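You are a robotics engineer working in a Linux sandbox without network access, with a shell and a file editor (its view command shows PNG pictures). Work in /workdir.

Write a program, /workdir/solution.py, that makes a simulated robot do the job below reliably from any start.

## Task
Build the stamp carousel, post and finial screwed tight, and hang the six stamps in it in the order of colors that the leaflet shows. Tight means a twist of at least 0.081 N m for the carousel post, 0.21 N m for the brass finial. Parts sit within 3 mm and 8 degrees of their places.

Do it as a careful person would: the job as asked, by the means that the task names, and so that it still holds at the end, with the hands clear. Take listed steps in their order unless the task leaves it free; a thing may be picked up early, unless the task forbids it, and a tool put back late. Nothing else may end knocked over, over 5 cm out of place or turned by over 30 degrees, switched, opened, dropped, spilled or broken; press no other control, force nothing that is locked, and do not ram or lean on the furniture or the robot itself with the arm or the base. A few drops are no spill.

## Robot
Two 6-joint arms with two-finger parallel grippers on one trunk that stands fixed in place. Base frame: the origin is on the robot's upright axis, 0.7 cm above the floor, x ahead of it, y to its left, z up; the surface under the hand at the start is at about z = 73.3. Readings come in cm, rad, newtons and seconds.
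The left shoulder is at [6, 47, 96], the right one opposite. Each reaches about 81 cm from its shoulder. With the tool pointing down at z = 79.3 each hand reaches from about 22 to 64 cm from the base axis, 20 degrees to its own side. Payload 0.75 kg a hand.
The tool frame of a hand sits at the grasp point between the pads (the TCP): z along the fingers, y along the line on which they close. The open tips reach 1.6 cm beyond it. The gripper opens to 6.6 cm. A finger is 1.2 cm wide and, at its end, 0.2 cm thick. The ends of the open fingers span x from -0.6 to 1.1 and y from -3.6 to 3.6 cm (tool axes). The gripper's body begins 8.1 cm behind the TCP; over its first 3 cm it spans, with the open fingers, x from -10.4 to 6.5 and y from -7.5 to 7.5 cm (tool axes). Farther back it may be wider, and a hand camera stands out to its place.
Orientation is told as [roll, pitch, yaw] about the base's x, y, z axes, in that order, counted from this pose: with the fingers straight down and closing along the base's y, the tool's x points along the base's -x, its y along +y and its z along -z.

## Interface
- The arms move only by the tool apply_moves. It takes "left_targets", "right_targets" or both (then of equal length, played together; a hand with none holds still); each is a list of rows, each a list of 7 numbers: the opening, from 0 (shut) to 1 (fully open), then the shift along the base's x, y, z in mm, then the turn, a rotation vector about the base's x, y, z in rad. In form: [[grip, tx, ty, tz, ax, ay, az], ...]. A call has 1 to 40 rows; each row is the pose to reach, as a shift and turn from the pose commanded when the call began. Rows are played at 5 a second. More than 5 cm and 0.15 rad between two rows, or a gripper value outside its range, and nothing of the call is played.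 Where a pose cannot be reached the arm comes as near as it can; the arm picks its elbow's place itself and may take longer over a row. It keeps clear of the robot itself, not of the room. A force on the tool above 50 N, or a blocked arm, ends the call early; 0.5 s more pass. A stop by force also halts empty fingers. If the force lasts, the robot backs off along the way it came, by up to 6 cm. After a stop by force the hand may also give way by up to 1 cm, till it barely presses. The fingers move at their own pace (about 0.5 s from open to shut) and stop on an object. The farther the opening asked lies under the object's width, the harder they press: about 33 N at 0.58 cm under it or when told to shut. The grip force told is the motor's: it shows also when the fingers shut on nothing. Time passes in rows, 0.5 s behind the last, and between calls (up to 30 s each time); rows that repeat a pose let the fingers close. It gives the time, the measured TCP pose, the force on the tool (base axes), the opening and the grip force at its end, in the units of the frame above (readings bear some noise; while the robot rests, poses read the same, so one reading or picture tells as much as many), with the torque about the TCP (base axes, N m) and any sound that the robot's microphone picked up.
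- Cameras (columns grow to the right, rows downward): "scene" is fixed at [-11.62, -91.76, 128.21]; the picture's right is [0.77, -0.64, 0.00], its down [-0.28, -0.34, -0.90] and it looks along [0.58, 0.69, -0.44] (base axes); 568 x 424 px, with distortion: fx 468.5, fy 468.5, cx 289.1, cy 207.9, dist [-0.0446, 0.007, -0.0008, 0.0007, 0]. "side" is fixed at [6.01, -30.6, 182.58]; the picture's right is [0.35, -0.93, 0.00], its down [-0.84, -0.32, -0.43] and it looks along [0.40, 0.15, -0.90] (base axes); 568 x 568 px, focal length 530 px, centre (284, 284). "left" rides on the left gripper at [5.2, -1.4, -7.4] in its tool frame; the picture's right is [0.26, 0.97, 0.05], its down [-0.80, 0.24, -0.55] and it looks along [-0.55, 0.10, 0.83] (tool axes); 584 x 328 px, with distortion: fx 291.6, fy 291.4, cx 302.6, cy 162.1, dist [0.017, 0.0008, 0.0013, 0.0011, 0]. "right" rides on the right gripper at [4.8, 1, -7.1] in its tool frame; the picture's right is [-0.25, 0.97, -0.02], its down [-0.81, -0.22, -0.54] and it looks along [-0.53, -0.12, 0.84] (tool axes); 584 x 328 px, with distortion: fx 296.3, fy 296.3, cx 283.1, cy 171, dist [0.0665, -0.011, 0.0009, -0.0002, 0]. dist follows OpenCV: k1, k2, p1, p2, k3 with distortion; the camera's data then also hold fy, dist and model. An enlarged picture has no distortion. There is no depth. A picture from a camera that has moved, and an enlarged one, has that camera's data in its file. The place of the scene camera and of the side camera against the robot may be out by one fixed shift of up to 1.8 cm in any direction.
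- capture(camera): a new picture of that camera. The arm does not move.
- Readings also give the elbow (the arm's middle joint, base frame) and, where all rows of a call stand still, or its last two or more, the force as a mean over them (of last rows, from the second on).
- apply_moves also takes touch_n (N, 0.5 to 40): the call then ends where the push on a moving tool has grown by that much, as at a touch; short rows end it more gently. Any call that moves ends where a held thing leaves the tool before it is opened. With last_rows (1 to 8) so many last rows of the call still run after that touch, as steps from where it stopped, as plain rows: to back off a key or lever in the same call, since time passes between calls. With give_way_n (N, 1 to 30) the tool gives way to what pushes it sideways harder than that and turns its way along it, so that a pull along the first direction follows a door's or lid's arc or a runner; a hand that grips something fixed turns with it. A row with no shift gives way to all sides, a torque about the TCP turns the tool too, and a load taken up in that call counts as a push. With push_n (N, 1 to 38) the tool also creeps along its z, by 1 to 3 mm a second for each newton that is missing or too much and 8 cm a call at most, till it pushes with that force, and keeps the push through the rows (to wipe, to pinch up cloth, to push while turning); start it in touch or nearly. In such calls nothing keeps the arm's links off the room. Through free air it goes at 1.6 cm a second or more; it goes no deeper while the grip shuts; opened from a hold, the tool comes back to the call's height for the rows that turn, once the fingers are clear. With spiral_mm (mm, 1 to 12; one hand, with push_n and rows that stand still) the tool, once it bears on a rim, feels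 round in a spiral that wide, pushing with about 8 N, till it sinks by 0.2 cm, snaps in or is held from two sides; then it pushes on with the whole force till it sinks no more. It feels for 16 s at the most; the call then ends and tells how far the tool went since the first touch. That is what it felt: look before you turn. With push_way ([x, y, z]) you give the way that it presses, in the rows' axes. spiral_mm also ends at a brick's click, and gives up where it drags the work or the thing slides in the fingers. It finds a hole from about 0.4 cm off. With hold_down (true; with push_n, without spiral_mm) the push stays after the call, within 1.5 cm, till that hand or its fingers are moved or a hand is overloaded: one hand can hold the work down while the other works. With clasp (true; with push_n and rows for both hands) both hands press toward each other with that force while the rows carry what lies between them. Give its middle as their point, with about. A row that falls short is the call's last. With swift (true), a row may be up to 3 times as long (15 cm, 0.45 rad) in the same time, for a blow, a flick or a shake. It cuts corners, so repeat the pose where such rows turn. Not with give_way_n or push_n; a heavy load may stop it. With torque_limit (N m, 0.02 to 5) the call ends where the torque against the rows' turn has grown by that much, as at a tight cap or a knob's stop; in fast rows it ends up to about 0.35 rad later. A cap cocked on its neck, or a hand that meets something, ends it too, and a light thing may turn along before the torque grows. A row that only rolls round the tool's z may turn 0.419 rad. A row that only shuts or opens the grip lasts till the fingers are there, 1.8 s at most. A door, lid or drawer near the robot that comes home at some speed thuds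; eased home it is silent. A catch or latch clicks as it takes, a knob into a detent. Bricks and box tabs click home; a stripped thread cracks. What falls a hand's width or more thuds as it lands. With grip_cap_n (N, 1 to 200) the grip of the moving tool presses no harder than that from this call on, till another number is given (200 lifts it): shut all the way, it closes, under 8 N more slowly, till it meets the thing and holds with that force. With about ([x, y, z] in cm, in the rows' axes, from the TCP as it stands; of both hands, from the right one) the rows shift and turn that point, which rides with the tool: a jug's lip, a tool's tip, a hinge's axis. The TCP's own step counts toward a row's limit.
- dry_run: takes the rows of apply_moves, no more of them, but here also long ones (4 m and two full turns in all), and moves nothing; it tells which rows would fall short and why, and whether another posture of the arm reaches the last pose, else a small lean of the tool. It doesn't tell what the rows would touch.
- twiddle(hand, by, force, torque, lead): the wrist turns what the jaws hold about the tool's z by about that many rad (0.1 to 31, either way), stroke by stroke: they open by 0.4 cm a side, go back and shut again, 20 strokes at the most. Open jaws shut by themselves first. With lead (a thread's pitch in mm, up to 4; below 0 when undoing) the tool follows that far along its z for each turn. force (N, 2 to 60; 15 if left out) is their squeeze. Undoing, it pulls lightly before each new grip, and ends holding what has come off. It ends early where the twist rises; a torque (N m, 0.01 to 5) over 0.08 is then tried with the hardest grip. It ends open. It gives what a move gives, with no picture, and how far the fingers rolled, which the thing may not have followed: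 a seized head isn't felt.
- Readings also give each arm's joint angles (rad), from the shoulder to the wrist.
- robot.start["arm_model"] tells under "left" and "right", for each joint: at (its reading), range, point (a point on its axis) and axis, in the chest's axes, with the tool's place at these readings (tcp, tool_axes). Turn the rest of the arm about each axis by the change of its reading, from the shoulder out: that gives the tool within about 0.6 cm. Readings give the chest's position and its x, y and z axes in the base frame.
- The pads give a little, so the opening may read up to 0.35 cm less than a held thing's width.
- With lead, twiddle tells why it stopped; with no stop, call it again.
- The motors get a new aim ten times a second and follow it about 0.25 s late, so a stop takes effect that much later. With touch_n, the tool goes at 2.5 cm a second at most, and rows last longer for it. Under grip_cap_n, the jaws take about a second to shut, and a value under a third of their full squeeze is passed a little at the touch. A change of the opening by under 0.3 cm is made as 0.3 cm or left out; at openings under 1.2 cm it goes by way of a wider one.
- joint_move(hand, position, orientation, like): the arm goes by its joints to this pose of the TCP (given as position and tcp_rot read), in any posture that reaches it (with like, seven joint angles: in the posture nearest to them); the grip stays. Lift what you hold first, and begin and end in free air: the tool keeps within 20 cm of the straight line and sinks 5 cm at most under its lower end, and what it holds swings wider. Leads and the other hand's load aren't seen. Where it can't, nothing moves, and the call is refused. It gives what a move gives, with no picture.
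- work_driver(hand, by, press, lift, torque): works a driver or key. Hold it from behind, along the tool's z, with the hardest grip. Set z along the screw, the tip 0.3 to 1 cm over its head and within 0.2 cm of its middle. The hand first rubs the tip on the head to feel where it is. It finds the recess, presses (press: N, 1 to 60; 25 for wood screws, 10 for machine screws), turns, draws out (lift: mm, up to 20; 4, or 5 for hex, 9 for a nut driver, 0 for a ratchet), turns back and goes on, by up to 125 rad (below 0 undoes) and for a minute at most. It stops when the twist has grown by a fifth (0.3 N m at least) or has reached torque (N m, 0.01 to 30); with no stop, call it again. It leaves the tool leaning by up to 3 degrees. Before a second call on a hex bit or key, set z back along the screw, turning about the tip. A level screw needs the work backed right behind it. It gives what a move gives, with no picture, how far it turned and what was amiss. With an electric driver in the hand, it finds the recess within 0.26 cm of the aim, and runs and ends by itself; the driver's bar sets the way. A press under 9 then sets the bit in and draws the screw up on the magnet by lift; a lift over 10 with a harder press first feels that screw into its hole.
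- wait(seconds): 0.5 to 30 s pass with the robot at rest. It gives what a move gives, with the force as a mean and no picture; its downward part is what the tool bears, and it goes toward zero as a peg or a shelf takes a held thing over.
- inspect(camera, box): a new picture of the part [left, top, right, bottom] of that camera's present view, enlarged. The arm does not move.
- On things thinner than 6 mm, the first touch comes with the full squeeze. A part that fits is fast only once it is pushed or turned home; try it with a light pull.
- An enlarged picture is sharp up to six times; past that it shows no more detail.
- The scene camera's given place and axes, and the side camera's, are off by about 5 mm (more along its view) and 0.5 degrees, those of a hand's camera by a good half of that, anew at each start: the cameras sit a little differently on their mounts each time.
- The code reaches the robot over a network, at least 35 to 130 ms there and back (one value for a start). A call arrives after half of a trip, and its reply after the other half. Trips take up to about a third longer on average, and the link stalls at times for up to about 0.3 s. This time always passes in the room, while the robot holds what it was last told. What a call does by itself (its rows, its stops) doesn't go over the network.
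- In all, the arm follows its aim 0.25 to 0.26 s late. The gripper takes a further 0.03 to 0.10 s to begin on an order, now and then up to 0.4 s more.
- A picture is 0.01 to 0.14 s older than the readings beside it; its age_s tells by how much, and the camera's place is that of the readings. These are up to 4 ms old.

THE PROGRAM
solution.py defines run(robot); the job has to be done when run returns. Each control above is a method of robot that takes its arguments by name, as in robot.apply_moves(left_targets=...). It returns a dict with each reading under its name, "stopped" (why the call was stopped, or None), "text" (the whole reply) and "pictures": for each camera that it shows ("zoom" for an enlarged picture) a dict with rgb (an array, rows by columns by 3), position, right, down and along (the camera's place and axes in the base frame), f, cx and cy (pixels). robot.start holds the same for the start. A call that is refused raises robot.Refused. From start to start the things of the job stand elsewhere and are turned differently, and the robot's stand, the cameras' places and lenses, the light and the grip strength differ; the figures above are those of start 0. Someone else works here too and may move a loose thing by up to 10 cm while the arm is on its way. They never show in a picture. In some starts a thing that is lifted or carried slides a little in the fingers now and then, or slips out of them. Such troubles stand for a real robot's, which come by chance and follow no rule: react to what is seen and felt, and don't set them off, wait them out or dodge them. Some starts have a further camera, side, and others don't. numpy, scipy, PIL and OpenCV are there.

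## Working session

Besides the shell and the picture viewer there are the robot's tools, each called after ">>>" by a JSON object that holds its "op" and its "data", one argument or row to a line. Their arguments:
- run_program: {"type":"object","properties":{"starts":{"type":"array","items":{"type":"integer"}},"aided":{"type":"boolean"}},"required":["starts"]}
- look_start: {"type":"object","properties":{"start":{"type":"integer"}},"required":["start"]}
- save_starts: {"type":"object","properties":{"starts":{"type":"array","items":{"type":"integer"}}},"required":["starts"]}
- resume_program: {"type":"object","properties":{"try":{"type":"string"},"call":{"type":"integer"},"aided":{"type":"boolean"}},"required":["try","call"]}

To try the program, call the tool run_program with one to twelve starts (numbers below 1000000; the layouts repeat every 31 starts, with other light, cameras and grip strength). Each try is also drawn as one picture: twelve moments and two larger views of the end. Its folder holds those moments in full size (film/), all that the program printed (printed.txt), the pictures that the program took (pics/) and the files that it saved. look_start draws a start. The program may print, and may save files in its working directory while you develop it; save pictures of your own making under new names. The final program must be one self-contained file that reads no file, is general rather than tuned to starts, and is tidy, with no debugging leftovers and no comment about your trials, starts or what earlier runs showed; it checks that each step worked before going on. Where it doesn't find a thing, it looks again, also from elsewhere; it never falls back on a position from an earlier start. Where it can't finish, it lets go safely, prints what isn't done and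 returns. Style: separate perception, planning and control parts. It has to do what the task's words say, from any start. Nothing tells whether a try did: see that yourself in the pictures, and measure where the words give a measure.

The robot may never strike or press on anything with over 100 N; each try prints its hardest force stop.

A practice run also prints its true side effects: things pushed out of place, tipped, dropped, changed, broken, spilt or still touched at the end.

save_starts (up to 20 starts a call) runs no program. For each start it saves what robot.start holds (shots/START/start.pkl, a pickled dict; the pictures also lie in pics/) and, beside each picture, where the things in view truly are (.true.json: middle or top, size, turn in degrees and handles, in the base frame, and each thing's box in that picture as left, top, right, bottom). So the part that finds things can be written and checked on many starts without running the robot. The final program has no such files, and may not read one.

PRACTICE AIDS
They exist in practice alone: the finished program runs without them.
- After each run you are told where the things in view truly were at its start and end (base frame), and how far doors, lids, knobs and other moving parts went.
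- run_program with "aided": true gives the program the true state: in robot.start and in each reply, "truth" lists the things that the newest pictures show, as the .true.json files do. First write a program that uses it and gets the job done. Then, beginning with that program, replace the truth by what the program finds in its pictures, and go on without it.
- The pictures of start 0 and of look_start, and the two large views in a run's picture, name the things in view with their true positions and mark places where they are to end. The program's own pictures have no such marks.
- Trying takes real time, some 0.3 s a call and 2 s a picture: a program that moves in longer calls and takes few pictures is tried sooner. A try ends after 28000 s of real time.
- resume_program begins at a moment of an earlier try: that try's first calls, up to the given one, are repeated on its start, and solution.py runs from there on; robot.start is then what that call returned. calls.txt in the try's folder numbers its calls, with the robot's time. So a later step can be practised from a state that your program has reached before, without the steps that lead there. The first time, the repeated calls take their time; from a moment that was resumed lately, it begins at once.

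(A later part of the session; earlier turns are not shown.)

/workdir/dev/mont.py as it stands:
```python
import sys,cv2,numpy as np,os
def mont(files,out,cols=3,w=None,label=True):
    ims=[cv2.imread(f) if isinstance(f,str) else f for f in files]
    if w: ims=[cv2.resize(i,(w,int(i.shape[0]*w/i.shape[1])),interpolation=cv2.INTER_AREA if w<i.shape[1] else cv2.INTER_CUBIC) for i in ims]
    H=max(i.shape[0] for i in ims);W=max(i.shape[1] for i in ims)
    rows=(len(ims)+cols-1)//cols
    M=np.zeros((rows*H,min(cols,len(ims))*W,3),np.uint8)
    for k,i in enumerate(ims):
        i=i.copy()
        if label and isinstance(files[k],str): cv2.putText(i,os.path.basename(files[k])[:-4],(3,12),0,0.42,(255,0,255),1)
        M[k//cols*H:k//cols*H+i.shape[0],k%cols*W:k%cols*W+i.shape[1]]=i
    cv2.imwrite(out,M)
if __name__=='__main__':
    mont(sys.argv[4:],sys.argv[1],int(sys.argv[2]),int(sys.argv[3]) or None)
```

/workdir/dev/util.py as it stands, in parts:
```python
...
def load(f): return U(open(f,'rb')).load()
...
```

```bash
cd /workdir/dev; cat src/40_plan.py src/50_arm.py
```

```text
# ======================================================================================
# Planning: free ways for an arm
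# ======================================================================================

def hand_points(kinematics, posture, opening=FULL_OPENING):
    """Points all over a hand and its forearm, for the other arm to keep away from."""
    corners = np.vstack([hand_solid(opening).corners, HAND_CAMERA.corners]).reshape(-1, 4, 3)
    pairs = (corners[:, None] + corners[:, :, None]).reshape(-1, 3) / 2
    forearm = np.linspace(*kinematics.elbow_and_wrist(posture), 10)[:, None] + box(*[(-2, 2)] * 3)
    return np.vstack([place(kinematics.forward(posture), np.unique(pairs, axis=0)), forearm.reshape(-1, 3)])


class Planner:
    """Clearances and routes for one arm with its fingers at one opening; `load` is posed in the tool frame."""

    MARGIN = 2.5
    STAND_FRONT, STAND_TOP = 14.0, 86.0

    def __init__(self, kinematics, obstacles, floor, opening=FULL_OPENING, load=None):
        self.kinematics, self.obstacles, self.floor, self.load = kinematics, obstacles, floor, load
        self.solids = (hand_solid(round(opening, 1)), HAND_CAMERA)
        self.corners = np.vstack([solid.corners for solid in self.solids] + ([load.skin] if load else []))

    def clearance(self, posture):
        pose = self.kinematics.forward(posture)
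        corners = place(pose, self.corners)
        gaps = [6.0, corners[:, 2].min() - self.floor,
                np.maximum(corners[:, 0] - self.STAND_FRONT, corners[:, 2] - self.STAND_TOP).min()]
        if len(self.obstacles):
            elbow, wrist = self.kinematics.elbow_and_wrist(posture)
            shares = np.clip((self.obstacles - elbow) @ (wrist - elbow) / self.kinematics.forearm ** 2, 0, 1)
            gaps.append(norm(self.obstacles - elbow - shares[:, None] * (wrist - elbow)).min() - 4.0)
            near = place(inverse(pose), self.obstacles)
            near = near[((near > self.corners.min(axis=0) - 4) & (near < self.corners.max(axis=0) + 4)).all(axis=1)]
            if len(near):
                gaps += [solid.distance(near).min() for solid in self.solids]
                if self.load:
                    gaps.append(self.load.shape.solid.distance(self.load.own(near)).min())
        return min(gaps)

    def allows(self, posture, margin):
        return self.kinematics.slack(posture) > 0 and self.clearance(posture) > margin

    def route(self, start, goal):
        """The shortest of some arched ways between two postures that is free; None if none is."""
        ends = [min(self.clearance(posture) - 0.15, self.MARGIN) for posture in (start, goal)]
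        ways = [self._chain([start, *rise, *fall[::-1], goal])
                for rise in self._exits(start) for fall in self._exits(goal)]
        for way in sorted(ways, key=len):
            tools = self.kinematics.forward(way)[:, :3, 3]
            needed = np.minimum(ends[0] + 0.2 * norm(tools - tools[0]), ends[1] + 0.2 * norm(tools - tools[-1]))
            order = np.argsort(np.arange(len(way)) % 7, kind="stable")
            if all(self.clearance(way[k]) >= min(needed[k], self.MARGIN) for k in order):
                return way[1:]
        return None

    def _exits(self, posture):
        """Ways to leave a posture: directly, upward, backward, or drawn in toward the shoulder."""
        pose = self.kinematics.forward(posture)
        back, inward = -pose[:3, 2], unit((self.kinematics.shoulder - pose[:3, 3]) * [1, 1, 0])
        exits = [[]]
        for shifts in ([4 * UP], [9 * UP], [15 * UP], [22 * UP], [8 * UP + 8 * inward], [7 * back, 7 * back + 12 * UP],
                       [6 * UP, 8 * UP + 16 * inward], [12 * UP, 18 * UP + 14 * inward]):
            postures = self.kinematics.follow([shifted(pose, shift) for shift in shifts], posture)
            if self.kinematics.slack(postures).min() > -0.05:
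                exits.append(list(postures))
        return exits

    def _chain(self, postures):
        chain = [postures[0]]
        for a, b in zip(postures, postures[1:]):
            chain += list(np.linspace(a, b, 2 + int(norm((b - a) * [50, 50, 35, 20, 20, 10]) / 1.5))[1:])
        return np.array(chain)


# ======================================================================================
# Control: one arm
# ======================================================================================

class Link:
    """The line to the robot; keeps the newest readings."""

    def __init__(self, robot):
        self.robot = robot
        self.readings = robot.start

    def call(self, name, **arguments):
        try:
            reply = getattr(self.robot, name)(**arguments)
        except self.robot.Refused as refusal:
            raise Trouble(f"{name} was refused: {refusal}") from refusal
        if "clock" in reply:
            self.readings = reply
        return reply


class Arm:
    """Moves one arm in true coordinates, allowing for the sag and the friction of its joints.

    `aim` is what the motors were last told; `lead` is how far each joint's aim is into its band of friction.
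    """

    SAG = np.array([0, 18.5, 9, 45, 20, 0]) / 1000          # rad for each unit of gravity's torque
    BAND = np.array([2.8, 6.5, 3, 2, 3, 3.2]) / 1000        # rad by which a moving joint trails
    LOADED_BAND = np.array([0, 9.5, 6, 9, 6, 0]) / 1000     # more of that for each unit of torque
    MAX_ROWS = 40

    def __init__(self, link, side):
        start = link.readings
        self.link, self.side = link, side
        self.kinematics = Kinematics(start["arm_model"][side], np.round(start["chest position"], 1))
        self.errors = ArmErrors(self.kinematics)
        at = np.array(start["arm_model"][side]["at"])[Kinematics.JOINTS]
        self.mount = inverse(self.kinematics.forward(at)) @ stated_pose(start["pictures"][side])
        self.grip = 1.0
        self.lead = np.zeros(6)
        self.aim = self.posture + self._give(self.posture)[0]
        self.free_moves = 0

    def read(self, name):
        return np.array(self.link.readings[f"{self.side}_{name}"])

    @property
    def motors(self):
        return self.read("joint angles")[Kinematics.JOINTS]

    @property
    def opening(self):
        return float(self.read("gripper_width"))

    @property
    def pose(self):
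        axes = Rotation.from_euler("xyz", self.read("tcp_rot")).as_matrix() @ tool_axes(0.0)
        true, read = self.kinematics.forward(np.array([self.motors + self.errors.joints, self.motors]))
        return true @ inverse(read) @ make_pose(self.read("position"), axes)

    @property
    def posture(self):
        return self.kinematics.solve(self.pose, self.motors)

    @property
    def target(self):
        """The posture that the arm would now have if it touched nothing."""
        posture = self.aim + self.errors.joints - self.lead
        return posture - self._give(posture)[0]

    def _give(self, posture):
        """Each joint's sag and its band of friction in a posture."""
        postures = posture + 1e-5 * np.eye(7, 6)
        (elbow, wrist), tool = self.kinematics.elbow_and_wrist(postures), self.kinematics.forward(postures)
        energy = (0.3 * elbow[:, 2] + 0.7 * wrist[:, 2]) / 30 + 0.15 * tool[:, 2, 2] - 0.015 * tool[:, 2, 0]
        torque = (energy[:6] - energy[6]) / 1e-5
        return self.SAG * torque, self.BAND + self.LOADED_BAND * abs(torque)

    def look(self):
        return self._view(self.link.call("capture", camera=self.side)["pictures"][self.side])

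    def zoom(self, box):
        return self._view(self.link.call("inspect", camera=self.side, box=[int(v) for v in box])["pictures"]["zoom"])

    def _view(self, picture):
        return View(picture, self.errors, self.motors, self.mount, self.opening)

    def _send(self, aims, **options):
        """Plays joint aims as rows. Returns why the robot ended them early, or None."""
        for first in range(0, len(aims), self.MAX_ROWS):
            chunk = aims[first:first + self.MAX_ROWS]
            start = self.kinematics.forward(self.aim)
            rows = [[self.grip, *(goal - start)[:3, 3] * 10, *rotation_vector(goal @ inverse(start))]
                    for goal in self.kinematics.forward(chunk)]
            reply = self.link.call("apply_moves", **{f"{self.side}_targets": np.array(rows).tolist()}, **options)
            reason = reply["stopped"] or next((key for key in reply if "out of reach" in key), None)
            if reason:
                self.aim, self.free_moves = self.posture - self.errors.joints, 0
                sag, band = self._give(self.posture)
                self.lead = np.clip(-sag, -band, band)
                self.aim += sag + self.lead
                return reason
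            for aim in chunk:
                band = self._give(aim)[1]
                self.aim, self.lead = aim, np.clip(self.lead + aim - self.aim, -band, band)
        return None

    def play(self, postures, **options):
        """Runs through postures, a row for each. Returns why the robot ended early, or None."""
        before, lead, aims = self.target, self.lead, [self.aim]
        for posture in postures:
            sag, band = self._give(posture)
            lead = lead + np.clip(abs(posture - before) / 0.002, 0, 1) * (band * np.sign(posture - before) - lead)
            aim, before = posture + sag + lead - self.errors.joints, posture
            a, b = self.kinematics.forward([aims[-1], aim])
            count = int(max(norm((b - a)[:3, 3]) / 4.7, norm(rotation_vector(inverse(a) @ b)) / 0.14)) + 1
            aims += list(np.linspace(aims[-1], aim, count + 1)[1:])
        return self._send(aims[1:], **options)

    def sweep(self, postures, pace=1.0, touching=False, **options):
        """Runs through a dense chain of postures, easing in and out. Returns why it ended early, or None."""
        chain = np.vstack([self.target, postures])
        poses = self.kinematics.forward(chain)
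        turns = norm(rotation_vector(poses[1:, :3, :3] @ np.swapaxes(poses[:-1, :3, :3], 1, 2)))
        steps = np.max([norm(np.diff(poses[:, :3, 3], axis=0)) / 3.0, turns / 0.115,
                        abs(np.diff(chain, axis=0)).max(axis=1) / 0.18], axis=0) / pace
        way = np.r_[0, np.cumsum(steps + 1e-9)]
        count = int(np.ceil(way[-1])) + 2
        speeds = np.minimum(1, np.minimum(np.arange(count) + 1, np.arange(count, 0, -1)) / 3)
        stations = way[-1] * np.cumsum(speeds) / speeds.sum()
        reason = self.play(np.column_stack([np.interp(stations, way, joint) for joint in chain.T]), **options)
        if not reason and not touching:
            self.free_moves += 1
            self.aim = self.aim + (self.posture - self.target) / min(self.free_moves, 8)
        return reason

    def glide(self, goal, pace=0.5, **options):
        """Moves the tool straight to a pose. Returns why it ended early, or None."""
        poses = between(self.kinematics.forward(self.target), goal, np.linspace(0, 1, 13)[1:])
        return self.sweep(self.kinematics.follow(poses, self.target), pace, **options)

    def settle(self, goal, point=np.zeros(3), level=0.11, height=0.25, angle=0.017):
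        """Corrects, with as few joints as will do, until a point of the tool frame is this near to its goal."""
        limits = np.array([level, level, height, angle, angle, 2 * angle])
        for _ in range(8):
            pose, posture = self.pose, self.posture
            error = np.r_[place(goal, point) - place(pose, point), rotation_vector(goal @ inverse(pose))] / limits
            if max(norm(error[:2]), abs(error[2]), norm(error[3:5]), abs(error[5])) < 1:
                return True
            for joints in ([0, 0, 0, 1, 1, 1], [1, 0, 1, 1, 1, 1], [1] * 6):
                jacobian = self.kinematics.jacobian(posture, point) / limits[:, None] * joints
                step = np.linalg.solve(jacobian.T @ jacobian + 100 * np.eye(6), jacobian.T @ error)
                if norm(error - jacobian @ step) < 0.85:
                    break
            slack = self._give(posture)[1] * np.sign(step) - self.lead
            step = 0.85 * step + 0.85 * slack * np.clip(abs(step) / 0.004, 0, 1)
            if self._send(np.linspace(self.aim, self.aim + step, 4 + int(abs(step).sum() / 0.1))[1:]):
                break
        return False

    def roll(self, angle, step=0.4, **options):
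        """Turns the tool about its own axis alone. Returns why it ended early, or None."""
        goal = self.aim + np.eye(6)[5] * angle * self.kinematics.mirror
        return self._send(np.linspace(self.aim, goal, 2 + int(abs(angle) / step))[1:], **options)

    def set_grip(self, opening, **options):
        """Asks for an opening in cm; the arm stands still."""
        self.grip = float(np.clip(opening / FULL_OPENING, 0, 1))
        return self._send([self.aim] * 3, **options)
```

```bash
cd /workdir/dev; cat h_log.py x_common.py x1.py x2.py x3.py; cat xm.sh vw.py util.py summ.py
```

```text
# ---- development harness
import pickle,time,sys,os,traceback
cv2.setNumThreads(1)
np.set_printoptions(precision=2,suppress=True,linewidth=200)
_LOG=None;TRUTH={};VIEWS=[];CALLS=[];NCALL=[0]
def log(*a):
    global _LOG
    if _LOG is None: _LOG=open('log.txt','w')
    print('[%d]'%NCALL[0],*a,file=_LOG,flush=True)
_call=Link.call
_std=('_position','_tcp_rot','_ft_force','_mean force','_moment','_gripper_width','_finger_force','_joint angles','_elbow')
def _logged(self,name,**k):
    NCALL[0]+=1
    r=_call(self,name,**k)
    CALLS.append((NCALL[0],name,k,{a:b for a,b in r.items() if a not in('pictures','text')}))
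    TRUTH.update({t['name']:t for t in r.get('truth',[])})
    x={a:b for a,b in r.items() if b is not None and not a.endswith(_std) and a not in('text','clock','truth','pictures','taken','chest position','chest axes') and 'allow a turn' not in a and 'stopped in' not in a and name!='inspect'}
    if x: log('   reply',name,{a:b for a,b in k.items() if 'targets' not in a},x)
    return r
Link.call=_logged
_view0=Arm._view
def _v(self,p):
    v=_view0(self,p);v.number=NCALL[0];v.side=self.side;VIEWS.append(v);return v
Arm._view=_v
def state(a): return '%s p%s lean%s F%s M%s w%.2f g%.0f'%(a.side,a.pose[:3,3],np.degrees(a.pose[:2,2]),a.read('ft_force'),a.read('moment'),a.opening,a.read('finger_force'))
NAMES={'carousel foot':'foot','carousel post':'post','stamp holder disc':'disc','brass finial':'finial',**{c+' office stamp':c for c in COLOURS}}
LONG={v:k for k,v in NAMES.items()}
def tr(n): t=TRUTH.get(LONG[n]);return t and 'TRUE %s %s yaw %s tilt %s z %s'%(n,t['centre'],t['yaw'],t['tilt'],t['foot_top_z'])
def show(t): return '%s p%s lean%s yaw%.0f s%.3f'%(t.name,t.pose[:3,3],np.degrees(t.pose[:2,2]),np.degrees(azimuth(t.pose[:3,0])),t.scale)
def _mod(): sys.modules.setdefault(__name__,type(sys)(__name__)).__dict__.update(globals())
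def dump(o,f): _mod();pickle.dump(o,open(f,'wb'))
def undump(f): _mod();return pickle.load(open(f,'rb'))
Link.__getstate__=lambda s:{'robot':None}
Thing.__getstate__=lambda s:(s.name,s.scale,s.pose)
Thing.__setstate__=lambda s,x:s.__init__(*x)
def look_pose(arm,eye,target,roll=0.):
    along=unit(target-eye);right=unit(np.cross(UP,along))
    cam=make_pose(eye,np.column_stack([right,np.cross(along,right),along])@rotation(UP*roll)@rotation([-.12,0,0]))
    return cam@inverse(arm.mount)
def jgo(arm,q):
    r=arm.sweep(np.linspace(arm.posture,q,30)[1:])
    log('go',arm.side,r,'err',(arm.posture-q)*1000,(arm.pose-arm.kinematics.forward(q))[:3,3]*10)
def lowest(P): return min(place(P,[[0,3.6,1.6],[0,-3.6,1.6],[-11,4,-8],[-11,-4,-8],[6.5,0,-6.5],[0,7.5,-8],[0,-7.5,-8]])[:,2])
def calibrate(arms):
    rng=np.random.default_rng(0);V=[]
    for a in arms:
        jgo(a,a.kinematics.solve(shifted(a.pose,UP*(106-a.pose[2,3]))))
        a.home=a.kinematics.solve(make_pose([34,45*OUTWARD[a.side],104],tool_axes(0,.2)));jgo(a,a.home)
    for a in arms:
        C=[]
        while len(C)<150:
            P=look_pose(a,rng.uniform([22,-8,100],[44,35,120])*[1,OUTWARD[a.side],1],np.array([68,-5,86.])+rng.uniform(-4,4,3),rng.uniform(-1.6,1.6))
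            q=a.kinematics.solve(P)
            if a.kinematics.slack(q)>0.05 and q[4]>.3 and lowest(P)>95 and P[0,3]<52: C.append(q)
        C=np.array(C);S=[a.home]
        for i in range(10): S.append(C[np.argmax(np.min([norm((C-s)*[2,1,1,1,1,1]) for s in S],0))])
        S=S[1:]
        while S:
            q=S.pop(int(np.argmin([norm(s-a.posture) for s in S])));jgo(a,q);V.append(a.look())
        jgo(a,a.home)
    c=Calibration(V,[a.errors for a in arms]).solve()
    log('cal',c.misfit,c.point,np.degrees(np.arccos(c.normal[2])))
    for a in arms: y=a.errors.values;log('   ',np.degrees(y[:6]),y[6:9]*10,np.degrees(y[9:12]))
def zoom_on(a,v,X,r):
    u=v.project(X);h=r*v.focal[0]/((X-v.eye)@v.pose[:3,2])
    return a.zoom([max(0,u[0]-h),max(0,u[1]-h),min(583,u[0]+h),min(327,u[1]+h)])
class W: pass
def guess(n):
    t=TRUTH[LONG[n]];return Thing(n,w.scale,upright([*t['centre'][:2],t['foot_top_z'][0]],np.radians(t['yaw'])))
def others(*n): return [t for t in w.things.values() if t.name not in n]
def planner(a,without=(),load=None,opening=None):
    return Planner(a.kinematics,np.vstack([t.skin for t in others(*without)]+[w.leaf]),w.table,opening or a.opening,load)
def travel(a,P,**k):
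    q=a.kinematics.solve(P) if P.shape==(4,4) else P
    way=planner(a,**k).route(a.posture,q);r=a.sweep(way)
    log('travel',a.side,len(way),r,'err',(a.posture-q)*1000,(a.pose-a.kinematics.forward(q))[:3,3]*10)
def settle(a,P,*x,**k):
    n=NCALL[0];r=a.settle(P,*x,**k);log('settle',r,NCALL[0]-n,(a.pose-P)[:3,3]*10,np.degrees(rotation_vector(a.pose@inverse(P))))
def glide(a,P,*x,**k):
    r=a.glide(P,*x,**k);log('glide',r,(a.pose-P)[:3,3]*10,state(a))
def measure(a,n,spread,V=None,hide=()):
    V=V or [a.look()];f=Fit(w.things[n],V,spread,others(n,*hide)).solve();log('fit q%.2f seen%.2f'%(f.quality,f.seen),show(f.thing),'d',(f.thing.pose-w.things[n].pose)[:3,3]*10,tr(n));assert f.quality>.2;w.things[n]=f.thing;return f.thing
def down(a,X,dyaw=0): return make_pose(X,tool_axes(azimuth(X-a.kinematics.shoulder)+dyaw))
def ck(label): dump((w,TRUTH),'ck_%s_%d.pkl'%(label,NCALL[0]))
def begin(robot,f=None):
    global w,L,R
    if f:
        w,T=undump(f);TRUTH.update(T);w.link.robot=robot;w.link.readings=robot.start;NCALL[0]=int(f[:-4].split('_')[-1]);L,R=w.arms;return
    w=W();w.link=Link(robot);w.arms=L,R=[Arm(w.link,s) for s in SIDES]
    TRUTH.update({t['name']:t for t in robot.start['truth']})
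    calibrate(w.arms);L.look();R.look()
    w.scale=TRUTH['carousel foot']['size'][0]/12.5;w.table=TRUTH['carousel foot']['foot_top_z'][0]
    w.things={n:guess(n) for n in LONG if LONG[n] in TRUTH}
    t=TRUTH['carousel leaflet'];w.leaf=Sheet(np.array(t['centre']),heading(np.radians(t['yaw']-90))*.866+UP*.5,(42,30),.7).grid().reshape(-1,3)
    L.set_grip(6.6);ck('cal')
def pick(a,n,h,opening,dyaw=0,x=0):
    O=make_pose([-x,0,0])
    t=w.things[n];a.set_grip(opening)
    P=down(a,t.level(h)+UP*7,dyaw);travel(a,P);settle(a,P,level=.2,height=.5)
    t=measure(a,n,[.4,.4,.15,.005,.005,.1,1e-4])
    P=down(a,t.level(h)+UP*1.6,dyaw)@O;glide(a,shifted(P,UP*.05));settle(a,P,UP*1.5,height=.15)
    t=measure(a,n,[.15,.15,.15,.005,.005,.05,1e-4])
    P=down(a,t.level(h)+UP*1.6,dyaw)@O;settle(a,P,UP*1.5,height=.15)
    a.set_grip(0);log('shut',state(a))
    t=measure(a,n,[.15,.15,.15,.02,.02,.05,1e-4]);return inverse(a.pose)@t.pose
def inhand(a,n,G):
    w.things[n].pose=a.pose@G;t=measure(a,n,[.15,.15,.15,.03,.03,.05,1e-4]);G=inverse(a.pose)@t.pose;log('   in hand',show(t.at(G)));return G
def main(robot):
    begin(robot)
    G=pick(R,'foot',1.7,4.5)
    glide(R,shifted(R.pose,UP*1.5),.3);G=inhand(R,'foot',G)
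    P=make_pose([38,-5,R.pose[2,3]],R.pose);glide(R,P,.4);G=inhand(R,'foot',G)
    glide(R,shifted(R.pose,UP*(w.table-.3-w.things['foot'].pose[2,3])),.3);G=inhand(R,'foot',G)
    R.set_grip(5);glide(R,shifted(R.pose,UP*10));measure(R,'foot',[.3,.3,.1,.003,.003,.01,1e-4])
    R.set_grip(5);ck('foot')
    G=pick(R,'post',8.5,4.)
    glide(R,shifted(R.pose,UP*5),.3);G=inhand(R,'post',G)
    foot=w.things['foot'];load=w.things['post'].at(G)
    P=down(R,foot.level(3.1)+UP*(1.5+G[2,3]));travel(R,P,without=['post'],load=load);settle(R,P,level=.15,height=.4)
    G=inhand(R,'post',G);foot=measure(R,'foot',[.3,.3,.05,.003,.003,.01,1e-4])
    R.set_grip(0);ck('over')
def run(robot):
    try: main(robot)
    except Exception: log(traceback.format_exc());print('ERR')
    dump(VIEWS,'views.pkl');dump(({a:b for a,b in robot.start.items() if a!='pictures'},CALLS),'calls.pkl')
def q6pose(a,X,q6):
    q=a.kinematics.solve(down(a,X));q[5]=q6*a.kinematics.mirror;return a.kinematics.forward(q)
def strokes(n,count,opening,lim):
    for i in range(count):
        r=R.roll(5.4,torque_limit=lim);log('roll',r,state(R),R.posture[5]);R.look();log('   ',tr(n),tr('foot'),tr('disc') if n!='post' else '')
        R.set_grip(opening);R.roll(-2.7-R.aim[5]);log('back',state(R));R.set_grip(0,grip_cap_n=15)
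        if r: break
def main(robot):
    begin(robot,'/workdir/runs/013_start4/ck_cal_49.pkl')
    G=pick(R,'foot',1.7,4.5,.65,.38)
    P=make_pose([37,-8,R.pose[2,3]],R.pose);glide(R,P,.4,touching=True);G=inhand(R,'foot',G);glide(R,R.pose,touching=True)
    R.set_grip(5);glide(R,shifted(R.pose,UP*10));measure(R,'foot',[.3,.3,.1,.003,.003,.01,1e-4])
    G=pick(R,'post',8.5,4.)
    glide(R,shifted(R.pose,UP*5),.3);G=inhand(R,'post',G)
    foot=w.things['foot'];load=w.things['post'].at(G)
    def at(h): P=q6pose(R,foot.level(h),-2.7);return shifted(P,-P[:3,:3]@G[:3,3])
    travel(R,at(6.5),without=['post'],load=load);glide(R,at(4.6))
    G=inhand(R,'post',G);foot=measure(R,'foot',[.3,.3,.05,.003,.003,.01,1e-4])
    glide(R,at(3.45),.2);settle(R,at(3.45),G[:3,3]);G=inhand(R,'post',G)
    R.set_grip(0);ck('over')
    glide(R,at(2.5),.1,touching=True);G=inhand(R,'post',G)
    strokes('post',8,2.8,.12)
    R.set_grip(4);ck('post')
def yaw(n): return TRUTH[LONG[n]]['yaw']
def mz(a,n=3):
    m=[a.read('moment')@a.pose[:3,2]]
    for i in range(n): w.link.call('wait',seconds=.5);m.append(a.read('moment')@a.pose[:3,2])
    return -np.array(m)
def strokes(n,count,opening,cap):
    for i in range(count):
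        R.set_grip(0,grip_cap_n=cap);r=R.roll(5.4);log('roll',r,state(R),mz(R));R.look();log('   ',tr(n),tr('foot'),yaw('disc'),yaw('post'))
        R.set_grip(opening);R.roll(-2.7-R.aim[5]);log('back',state(R))
def tighten(n,top,press):
    R.set_grip(0,grip_cap_n=200);P=R.pose;glide(R,shifted(P,-UP*press),.2,touching=True)
    for i in range(14):
        R.roll(.1,.05);m=mz(R,2);log('t',R.pose[:3,3],R.read('ft_force'),m,yaw('finial'),yaw('post'),yaw('disc'),yaw('foot'),TRUTH['carousel foot']['centre'])
        if m.mean()>top: break
    glide(R,make_pose(P[:3,3],R.kinematics.forward(R.target)),.2,touching=True);R.set_grip(5);glide(R,shifted(R.pose,UP*7));R.look();log(tr(n),tr('foot'))
def mount(n,G,base,h,q6):
    def at(x): P=q6pose(R,w.things[base].level(h)+UP*x,q6);return shifted(P,-P[:3,:3]@G[:3,3])
    travel(R,at(4),without=[n],load=w.things[n].at(G));glide(R,at(1.5));G=inhand(R,n,G)
    glide(R,at(.35),.2);settle(R,at(.35),G[:3,3]);G=inhand(R,n,G);return at,G
def main(robot):
    begin(robot,'/workdir/runs/014_start4/ck_over_83.pkl')
    glide(R,shifted(R.pose,-UP*.9),.1,touching=True)
    strokes('post',6,3.,7);tighten('post',.24,1.2)
    measure(R,'foot',[.4,.4,.05,.003,.003,.01,1e-4],hide=['post']);w.things['post'].pose=shifted(w.things['foot'].pose,UP*2.35);measure(R,'post',[.1,.1,.1,.005,.005,.01,1e-4])
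    R.set_grip(5);ck('post')
    G=pick(R,'disc',.6,4.5,0,.38);glide(R,shifted(R.pose,UP*4),.3);G=inhand(R,'disc',G)
    at,G=mount('disc',G,'post',12.8,0)
    R.set_grip(0);ck('discover')
    for x in (-.6,-1.5,-2.6): glide(R,at(x),.1,touching=True);inhand(R,'disc',G)
    R.set_grip(4.5);glide(R,shifted(R.pose,UP*6));measure(R,'disc',[.2,.2,.3,.01,.01,.1,1e-4]);R.set_grip(5);ck('disc')
    G=pick(R,'finial',.25,4.5);glide(R,shifted(R.pose,UP*4),.3);G=inhand(R,'finial',G)
    at,G=mount('finial',G,'disc',2.3,-2.7)
    R.set_grip(0);ck('finover')
    glide(R,at(-.55),.1,touching=True);inhand(R,'finial',G)
    strokes('finial',6,4.,5);R.set_grip(4);ck('finrun');tighten('finial',.6,2.)
cd /workdir; d=$(ls -d runs/* | tail -1); ls $d | grep ck_; echo $d; grep -v '] go ' $d/log.txt | cut -c1-${1:-330}; date
from util import *
d=sorted(glob.glob('/workdir/runs/%s*'%sys.argv[1]))[-1];V={v.number:v for v in load(d+'/views.pkl')}
ks=[int(x) for x in sys.argv[2:]] or list(V)[-9:]
ims=[]
for k in ks:
    im=bgr(V[k]);cv2.putText(im,'%d %s'%(k,V[k].side),(4,16),0,.55,(255,0,255),2);ims.append(im)
mont(ims,'../view/a.png',3,560)
import sys,pickle,glob,os,types,time
src=''.join(open(f).read() for f in sorted(glob.glob('/workdir/dev/src/*.py')))
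open('/workdir/dev/_sol.py','w').write(src) if (not os.path.exists('/workdir/dev/_sol.py') or open('/workdir/dev/_sol.py').read()!=src) else None
sys.path.insert(0,'/workdir/dev')
import _sol
from _sol import *
from mont import mont
np.set_printoptions(precision=2,suppress=True,linewidth=200)
class U(pickle.Unpickler):
    def find_class(s,m,n): return getattr(_sol,n) if m.startswith('<') else super().find_class(m,n)
def load(f): return U(open(f,'rb')).load()
def bgr(v): return cv2.cvtColor(v.rgb,cv2.COLOR_RGB2BGR)
def draw(v,things,im=None,k=1,col=(255,0,255)):
    im=cv2.resize(bgr(v),None,fx=k,fy=k,interpolation=cv2.INTER_CUBIC) if im is None else im
    for t in things:
        if t.pose is None or not v.shows(t.middle,-t.reach): continue
        p=EdgeProbes(v,t,[o for o in things if o is not t and o.pose is not None],200)
        for u,o in zip(p.pixels,p.outline): cv2.circle(im,tuple(np.round(((u+.5)*k-.5)*16).astype(int)),10,col if o else (255,255,0),-1,cv2.LINE_AA,4)
    return im
def crop(v,things,t,px=400,f=1.15):
    u=v.project(t.middle);h=f*t.reach*v.focal[0]/norm(t.middle-v.eye);k=px/(2*h)
    M=np.array([[k,0,px/2-k*u[0]],[0,k,px/2-k*u[1]]]);im=cv2.warpAffine(bgr(v),M,(px,px),flags=cv2.INTER_CUBIC)
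    for t in things:
        if t.pose is None or not v.shows(t.middle,-t.reach): continue
        p=EdgeProbes(v,t,[o for o in things if o is not t and o.pose is not None],200)
        for x,o in zip(p.pixels,p.outline): cv2.circle(im,tuple(np.round((M@np.r_[x,1])*16).astype(int)),14,(255,0,255) if o else (255,255,0),-1,cv2.LINE_AA,4)
    return im
NAMES={'carousel foot':'foot','carousel post':'post','stamp holder disc':'disc','brass finial':'finial',**{c+' office stamp':c for c in COLOURS}}
Thing.__setstate__=lambda s,x:s.__init__(*x)
import pickle,json,glob,sys,os
import numpy as np
def truth(n):
    T={}
    for f in glob.glob(f'/workdir/shots/{n}/pics/*.true.json'):
        for t in json.load(open(f))['things']:
            T[t['name']]=t
    return T
if __name__=='__main__':
  for n in sorted(map(int,os.listdir('shots'))):
    s=pickle.load(open(f'shots/{n}/start.pkl','rb'))
    T=truth(n)
    print('==',n,list(s['pictures']),s['left_position'],s['right_position'],s['chest position'], 'scene',s['pictures']['scene']['position'], 'side', s['pictures'].get('side',{}).get('position'))
    for k in sorted(T):
        t=T[k]; print('   %-22s'%k,t['centre'],t['size'],t['yaw'],t['tilt'],t['foot_top_z'], {a:b for a,b in t.items() if a not in('name','centre','size','yaw','tilt','foot_top_z','box')} or '')
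```

View /workdir/start0/pics/000_side.png

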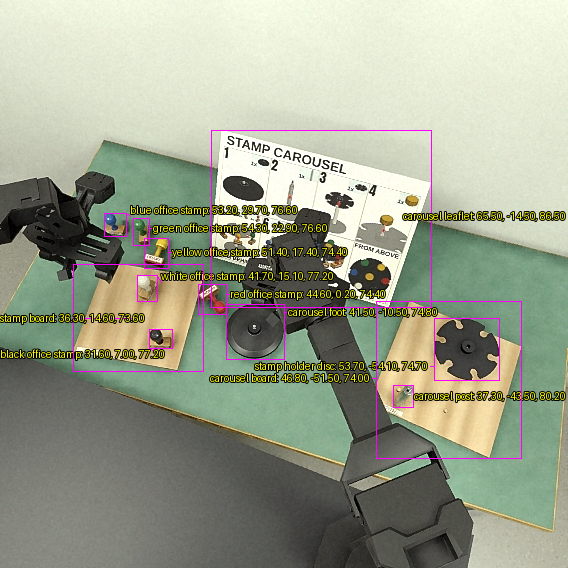

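```bash
cd /workdir; ls view runs; cat runs/015_start4/log.txt | cut -c1-300; python3 - <<'E'
import pickle,numpy as np
s=pickle.load(open('shots/0/start.pkl','rb'))
print(s['arm_model']['left'])
print(s['text'][:3000])
E
```

```text
runs:
003_start3
004_start16
004_start19
004_start4
004_start7
005_start16
005_start19
005_start4
005_start6
005_start7
005_start8
006_start4
006_start7
007_start4
008_start4
009_start4
010_start16
010_start4
010_start7
011_start16
011_start7
012_start16
013_start4
014_start4
015_start4

view:
a.png
b.png
scene0.png
side0.png
side1.png
tmpl.png
[84] glide None [1.18 1.68 3.57] right p[37.67 -8.85 87.36] lean[0.25 0.22] F[4.2 4.7 9.8] M[-0.39  0.3  -0.01] w1.68 g33
[89] roll None right p[37.57 -8.92 87.17] lean[ 0.05 -0.07] F[-3.7 -3.9  2.1] M[0.2  0.07 0.01] w1.74 g9 [ 0.01  0.02 -0.    0.01]
[90]     TRUE post [37.5, -8.7, 83.8] yaw -70.0 tilt 0 z [77.4, 90.1] TRUE foot [37.5, -8.7, 76.1] yaw 102.0 tilt 0 z [74.5, 77.7] 42.0 -70.0
[92] back right p[37.48 -8.99 86.87] lean[-0.13 -0.25] F[-4.5 -5.3  2.2] M[ 0.11 -0.1   0.01] w3.06 g0
[97] roll None right p[37.58 -9.15 86.76] lean[-0.2  -0.49] F[-0.1 -1.9  3. ] M[ 0.24 -0.1   0.02] w1.74 g8 [0.02 0.04 0.03 0.04]
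[98]     TRUE post [37.5, -8.8, 83.6] yaw -19.0 tilt 0 z [77.2, 90.0] TRUE foot [37.5, -8.8, 76.1] yaw 101.0 tilt 0 z [74.5, 77.6] 42.0 -19.0
[100] back right p[37.39 -9.04 86.68] lean[-0.28 -0.5 ] F[1.3 3.4 2.6] M[-0.25  0.12  0.01] w3.06 g0
[105] roll None right p[37.61 -9.49 86.53] lean[-0.45 -1.02] F[8.6 6.1 8.9] M[-0.21  0.2  -0.01] w1.77 g8 [-0.01  0.08  0.11  0.05]
[106]     TRUE post [37.5, -9.1, 83.5] yaw 33.0 tilt 0 z [77.1, 89.9] TRUE foot [37.5, -9.1, 76.1] yaw 97.0 tilt 0 z [74.5, 77.6] 42.0 33.0
[108] back right p[37.34 -9.21 86.5 ] lean[-0.52 -0.92] F[-5.9 -9.  -0.9] M[ 0.14 -0.02 -0.03] w2.97 g0
[113] roll None right p[37.55 -9.49 86.45] lean[-0.49 -1.19] F[4.2 1.  2.5] M[-0.36  0.14  0.03] w1.74 g9 [0.03 0.06 0.04 0.04]
[114]     TRUE post [37.5, -9.1, 83.5] yaw 85.0 tilt 1 z [77.1, 89.9] TRUE foot [37.5, -9.2, 76.1] yaw 95.0 tilt 1 z [74.5, 77.7] 42.0 85.0
[116] back right p[37.37 -9.11 86.45] lean[-0.39 -0.67] F[ 0.8 -1.2  1.4] M[-0.03  0.08 -0.03] w3.03 g0
[121] roll None right p[37.64 -9.3  86.4 ] lean[-0.19 -0.91] F[ 0.5 -3.3 -1.2] M[-0.09  0.03  0.1 ] w1.77 g6 [0.1  0.1  0.11 0.11]
[122]     TRUE post [37.5, -9.3, 83.3] yaw 157.0 tilt 0 z [76.9, 89.7] TRUE foot [37.5, -9.3, 76.1] yaw 95.0 tilt 0 z [74.5, 77.6] 42.0 157.0
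[124] back right p[37.35 -9.1  86.4 ] lean[-0.59 -0.77] F[1.6 2.3 1.5] M[-0.18  0.1   0.03] w3.06 g0
[126]    reply apply_moves {} {'stopped': 'stopped in row 14 (right hand): the held thing left the tool; the commanded pose is now the measured one'}
[129] roll stopped in row 14 (right hand): the held thing left the tool; the commanded pose is now the measured one right p[37.11 -8.4  86.57] lean[-0.18  0.22] F[4.9 8.6 0.9] M[-0.3   0.12  0.  ] w0.00 g26 [-0.    0.06  0.04  0.01]
[130]     TRUE post [37.5, -9.7, 83.9] yaw 133.0 tilt 7 z [77.4, 90.4] TRUE foot [37.7, -8.8, 76.7] yaw 75.0 tilt 7 z [74.4, 79.1] 42.0 133.0
[132] back right p[37.92 -8.69 87.27] lean[ 0.77 -0.16] F[7.7 5.6 5.5] M[-0.2   0.24 -0.03] w3.00 g0
[134] glide None [ 2.   -0.42  8.6 ] right p[37.68 -8.41 86.98] lean[ 1.17 -0.58] F[-10.3 -15.3   1.9] M[-0.18  0.26  0.01] w0.00 g26
[137] t [37.69 -8.29 86.9 ] [ -8.6 -11.9   0.2] [0.02 0.06 0.04] -29.0 157.0 42.0 96.0 [34.8, -7.1, 76.1]
[140] t [37.63 -8.3  86.9 ] [-12.6 -14.   -0.7] [0.09 0.05 0.09] -29.0 157.0 42.0 96.0 [34.8, -7.1, 76.1]
[143] t [37.7  -8.28 86.91] [ -7.3 -10.1   1.2] [ 0.02 -0.02  0.01] -29.0 157.0 42.0 96.0 [34.8, -7.1, 76.1]
[146] t [37.75 -8.25 86.88] [ -8.2 -10.9   1.4] [ 0.01 -0.01 -0.01] -29.0 157.0 42.0 96.0 [34.8, -7.1, 76.1]
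[149] t [37.72 -8.26 86.88] [ -7.  -10.1   0.8] [ 0.03  0.   -0.01] -29.0 157.0 42.0 96.0 [34.8, -7.1, 76.1]
[152] t [37.74 -8.21 86.91] [-5.5 -8.7  1.8] [0.02 0.01 0.02] -29.0 157.0 42.0 96.0 [34.8, -7.1, 76.1]
[155] t [37.69 -8.17 86.91] [-6.2 -8.1  0.2] [0.08 0.03 0.12] -29.0 157.0 42.0 96.0 [34.8, -7.1, 76.1]
[158] t [37.71 -8.19 86.91] [-11.4 -13.7  -1.5] [0.06 0.07 0.  ] -29.0 157.0 42.0 96.0 [34.8, -7.1, 76.1]
[161] t [37.71 -8.16 86.96] [-11.8 -14.8  -1. ] [0.06 0.04 0.05] -29.0 157.0 42.0 96.0 [34.8, -7.1, 76.1]
[164] t [37.7  -8.16 86.96] [ -9.6 -12.3  -0.5] [0.09 0.07 0.1 ] -29.0 157.0 42.0 96.0 [34.8, -7.1, 76.1]
[167] t [37.73 -8.18 86.96] [-6.2 -8.3  1.8] [0.03 0.02 0.06] -29.0 157.0 42.0 96.0 [34.8, -7.1, 76.1]
[170] t [37.66 -8.12 86.96] [-4.9 -5.8  1.7] [0.09 0.1  0.07] -29.0 157.0 42.0 96.0 [34.8, -7.1, 76.1]
[173] t [37.62 -8.14 86.94] [-13.1 -16.6  -1.6] [0.04 0.06 0.07] -29.0 157.0 42.0 96.0 [34.8, -7.1, 76.1]
[176] t [37.64 -8.17 86.94] [-11.7 -16.    0. ] [0.07 0.06 0.05] -29.0 157.0 42.0 96.0 [34.8, -7.1, 76.1]
[177] glide None [0.93 0.59 7.12] right p[37.57 -8.3  88.03] lean[ 0.61 -1.29] F[-0.7 -1.7 -8.2] M[ 0.29 -0.12  0.03] w0.00 g26
[179] glide None [1.35 0.47 9.04] right p[37.67 -8.18 96.09] lean[ 0.41 -1.79] F[-2.1 -2.4 -8.5] M[ 0.27 -0.13 -0.05] w5.04 g0
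[180] TRUE post [34.8, -7.1, 83.3] yaw 157.0 tilt 0 z [76.9, 89.7] TRUE foot [34.8, -7.1, 76.1] yaw 96.0 tilt 0 z [74.5, 77.6]
[181] fit q0.06 seen0.76 foot p[37.05 -8.77 74.49] lean[ 0.39 -0.09] yaw109 s1.000 d [-5.47  1.1   0.02] TRUE foot [34.8, -7.1, 76.1] yaw 96.0 tilt 0 z [74.5, 77.6]
[181] Traceback (most recent call last):
  File "solution.py", line 1067, in run
    try: main(robot)
         ~~~~^^^^^^^
  File "solution.py", line 1116, in main
    measure(R,'foot',[.4,.4,.05,.003,.003,.01,1e-4],hide=['post']);w.things['post'].pose=shifted(w.things['foot'].pose,UP*2.35);measure(R,'post',[.1,.1,.1,.005,.005,.01,1e-4])
    ~~~~~~~^^^^^^^^^^^^^^^^^^^^^^^^^^^^^^^^^^^^^^^^^^^^^^^^^^^^^^^
  File "solution.py", line 1026, in measure
    V=V or [a.look()];f=Fit(w.things[n],V,spread,others(n,*hide)).solve();log('fit q%.2f seen%.2f'%(f.quality,f.seen),show(f.thing),'d',(f.thing.pose-w.things[n].pose)[:3,3]*10,tr(n));assert f.quality>.2;w.things[n]=f.thing;return f.thing
                                                                                                                                                                                               ^^^^^^^^^^^^
AssertionError

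{'at': [0.89413, 0.2344, 0.0, 1.38911, 0.00279, 1.53257, 0.89308], 'range': [[-3.05433, 3.05433], [-1.81514, 1.22173], [0.0, 0.0], [0.03491, 3.10669], [-3.05433, 3.05433], [-1.8326, 2.19911], [-3.05433, 3.05433]], 'point': [[6.0, 47.0, -4.81], [6.0, 47.0, 0.0], [6.0, 47.0, 0.0], [13.99, 37.05, 27.8], [26.49, 21.48, 26.75], [32.75, 13.69, 26.22], [32.63, 13.79, 15.75]], 'axis': [[0.0, 0.0, -1.0], [0.7797, 0.6261, 0.0], [0.0, 0.0, 0.0], [0.7797, 0.6261, 0.0], [-0.6253, 0.7786, 0.0526], [0.7796, 0.6262, -0.0028], [0.0111, -0.0094, 0.9999]], 'slides': [False, False, False, False, False, False, False], 'tcp': [32.53, 13.88, 6.25], 'tool_axes': [[-0.9999, 0.0001, 0.0103], [0.0002, 1.0, 0.0094], [-0.0103, 0.0094, -0.9999]]}
clock: 0.0
left_position: [32.53, 13.89, 102.23]
left_tcp_rot: [0.009, 0.01, 0.0]
left_ft_force: [0.6, -0.1, -0.3]
left_moment: [-0.01, -0.01, 0.0]
left_gripper_width: 6.6
left_finger_force: 0.1
left_joint angles: [0.894, 0.234, 0.0, 1.389, 0.003, 1.532, 0.894]
left_elbow: [13.99, 37.1, 123.78]
right_position: [36.19, -21.03, 104.98]
right_tcp_rot: [-0.007, 0.005, 0.0]
right_ft_force: [0.2, -0.4, -0.6]
right_moment: [-0.01, 0.02, 0.0]
right_gripper_width: 6.6
right_finger_force: 0.1
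right_joint angles: [0.71, 0.138, 0.0, 1.431, 0.0, 1.581, 0.71]
right_elbow: [13.6, -40.5, 124.91]
chest position: [-0.02, 0.0, 96.0]
chest axes: [[1.0, 0.0002, 0.0], [-0.0002, 1.0, 0.0], [0.0, 0.0, 1.0]]
```

```bash
cd /workdir/dev; cat fric.py; ls ../runs/014_start4 ../runs/013_start4; tail -5 ../runs/015_start4/printed.txt; python3 - <<'E'
from util import *
s,C=load('../runs/013_start4/calls.pkl')
print(len(C)); print(C[3][:2],{k:v for k,v in C[3][3].items() if k!='truth'})
print([ (c[0],c[1],c[3].get('stopped')) for c in C if c[3].get('stopped')])
E
```

```text
import sys,pickle,numpy as np
sys.path.insert(0,'dev')
from base0 import *
from scipy.optimize import least_squares
np.set_printoptions(precision=2,suppress=True,linewidth=170)
def ik(kin,p,R,q):
    q=q.copy()
    for i in range(8):
        a,B=kin.fk(q);q+=np.linalg.solve(kin.jac(q),np.r_[p-a,logr(R@B.T)])
    return q
def grav(kin,q):
    p,R,P,A=kin.fk(q,True)
    cs=[(1,(P[1]+P[2])/2,.8),(2,(P[2]+P[4])/2,.75),(5,P[4]+(p-P[4])*.4+R[:,0]*-1,1.0)]
    return np.array([sum(m*np.cross((c-P[j])/100,[0,0,-9.8])@A[j] for k,c,m in cs if k>=j) for j in range(6)])
if __name__=='__main__':
  seen=0
  for run in('005_start4','005_start8'):
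    for l in pickle.load(open(f'runs/{run}/log.pkl','rb'))[2]:
        x={k:v for k,v in l[3].items() if not any(w in k for w in('_position','_rot','force','moment','width','angles','elbow','chest','text','clock','allow')) and v}
        if x and seen<5: print(run,x);seen+=1
  for run in('004_start4','004_start7','004_start16','004_start19'):
    start,T,log=pickle.load(open(f'runs/{run}/log.pkl','rb'))
    for side in('left','right'):
        kin=Kin(start,side);L=[l for l in log if l[0]==side]
        Q=np.array([np.array(l[3][side+'_joint angles'])[[0,1,3,4,5,6]] for l in L])
        QC=np.array([ik(kin,l[1],l[2],q) for l,q in zip(L,Q)])
        QB=np.array([ik(kin,b[1]+.1*(a[1]-b[1]),rv(.1*logr(a[2]@b[2].T))@b[2],q) for a,b,q in zip(L,L[1:],Q[1:])])
        S=np.sign(QC[1:]-QB);E=(Q-QC)[1:]*1000;G=np.array([grav(kin,q) for q in Q[1:]])
        Ji=[np.linalg.inv(kin.jac(q)) for q in Q[1:]]
        def res(x): return E-(-S*x[:6]+G*x[6:12]+np.array([J@np.r_[x[12:15],l[2]@x[15:18]] for J,l in zip(Ji,L[1:])])*1000)
        f=least_squares(lambda x:np.r_[res(x).ravel(),x[6:12]*.01],np.zeros(18),loss='soft_l1')
        print(run,side,'dead',f.x[:6],'sag',f.x[7:11],'off',f.x[12:15]*10,f.x[15:18]*1000,'rms',res(f.x).std(0))
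  print(G.mean(0))
../runs/013_start4:
calls.pkl
calls.txt
ck_cal_49.pkl
ck_over_92.pkl
ck_post_135.pkl
film
film.png
log.txt
pics
printed.txt
solution.py
views.pkl

../runs/014_start4:
calls.pkl
calls.txt
ck_over_83.pkl
ck_post_116.pkl
film
film.png
log.txt
pics
printed.txt
solution.py
views.pkl
ERR
135
(4, 'apply_moves') {'stopped': None, 'clock': 9.2, 'left_position': [33.77, 44.99, 103.55], 'left_tcp_rot': [0.007, -0.194, 0.002], 'left_ft_force': [10.8, -1.8, 6.5], 'left_moment': [0.04, 0.38, 0.08], 'left_gripper_width': 6.6, 'left_finger_force': 0.1, 'left_joint angles': [0.089, -0.387, 0.0, 2.054, -0.026, 1.285, 0.096], 'left_elbow': [0.2, 47.5, 126.0], 'right_position': [34.08, -45.04, 103.9], 'right_tcp_rot': [0.0, -0.194, 0.002], 'right_ft_force': [12.7, 1.4, 5.7], 'right_moment': [0.02, 0.3, 0.0], 'right_gripper_width': 6.6, 'right_finger_force': 0.0, 'right_joint angles': [0.08, -0.379, 0.0, 2.035, -0.016, 1.293, 0.08], 'right_elbow': [0.49, -47.42, 126.1], "right joints allow a turn about the tool's z of": [2.967, -3.142], 'chest position': [-0.01, 0.01, 95.98], 'chest axes': [[1.0, 0.0, 0.0], [0.0, 1.0, 0.0], [0.0, 0.0, 1.0]]}
[(68, 'apply_moves', 'stopped in row 10 (right hand): the held thing left the tool; the commanded pose is now the measured one')]
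```

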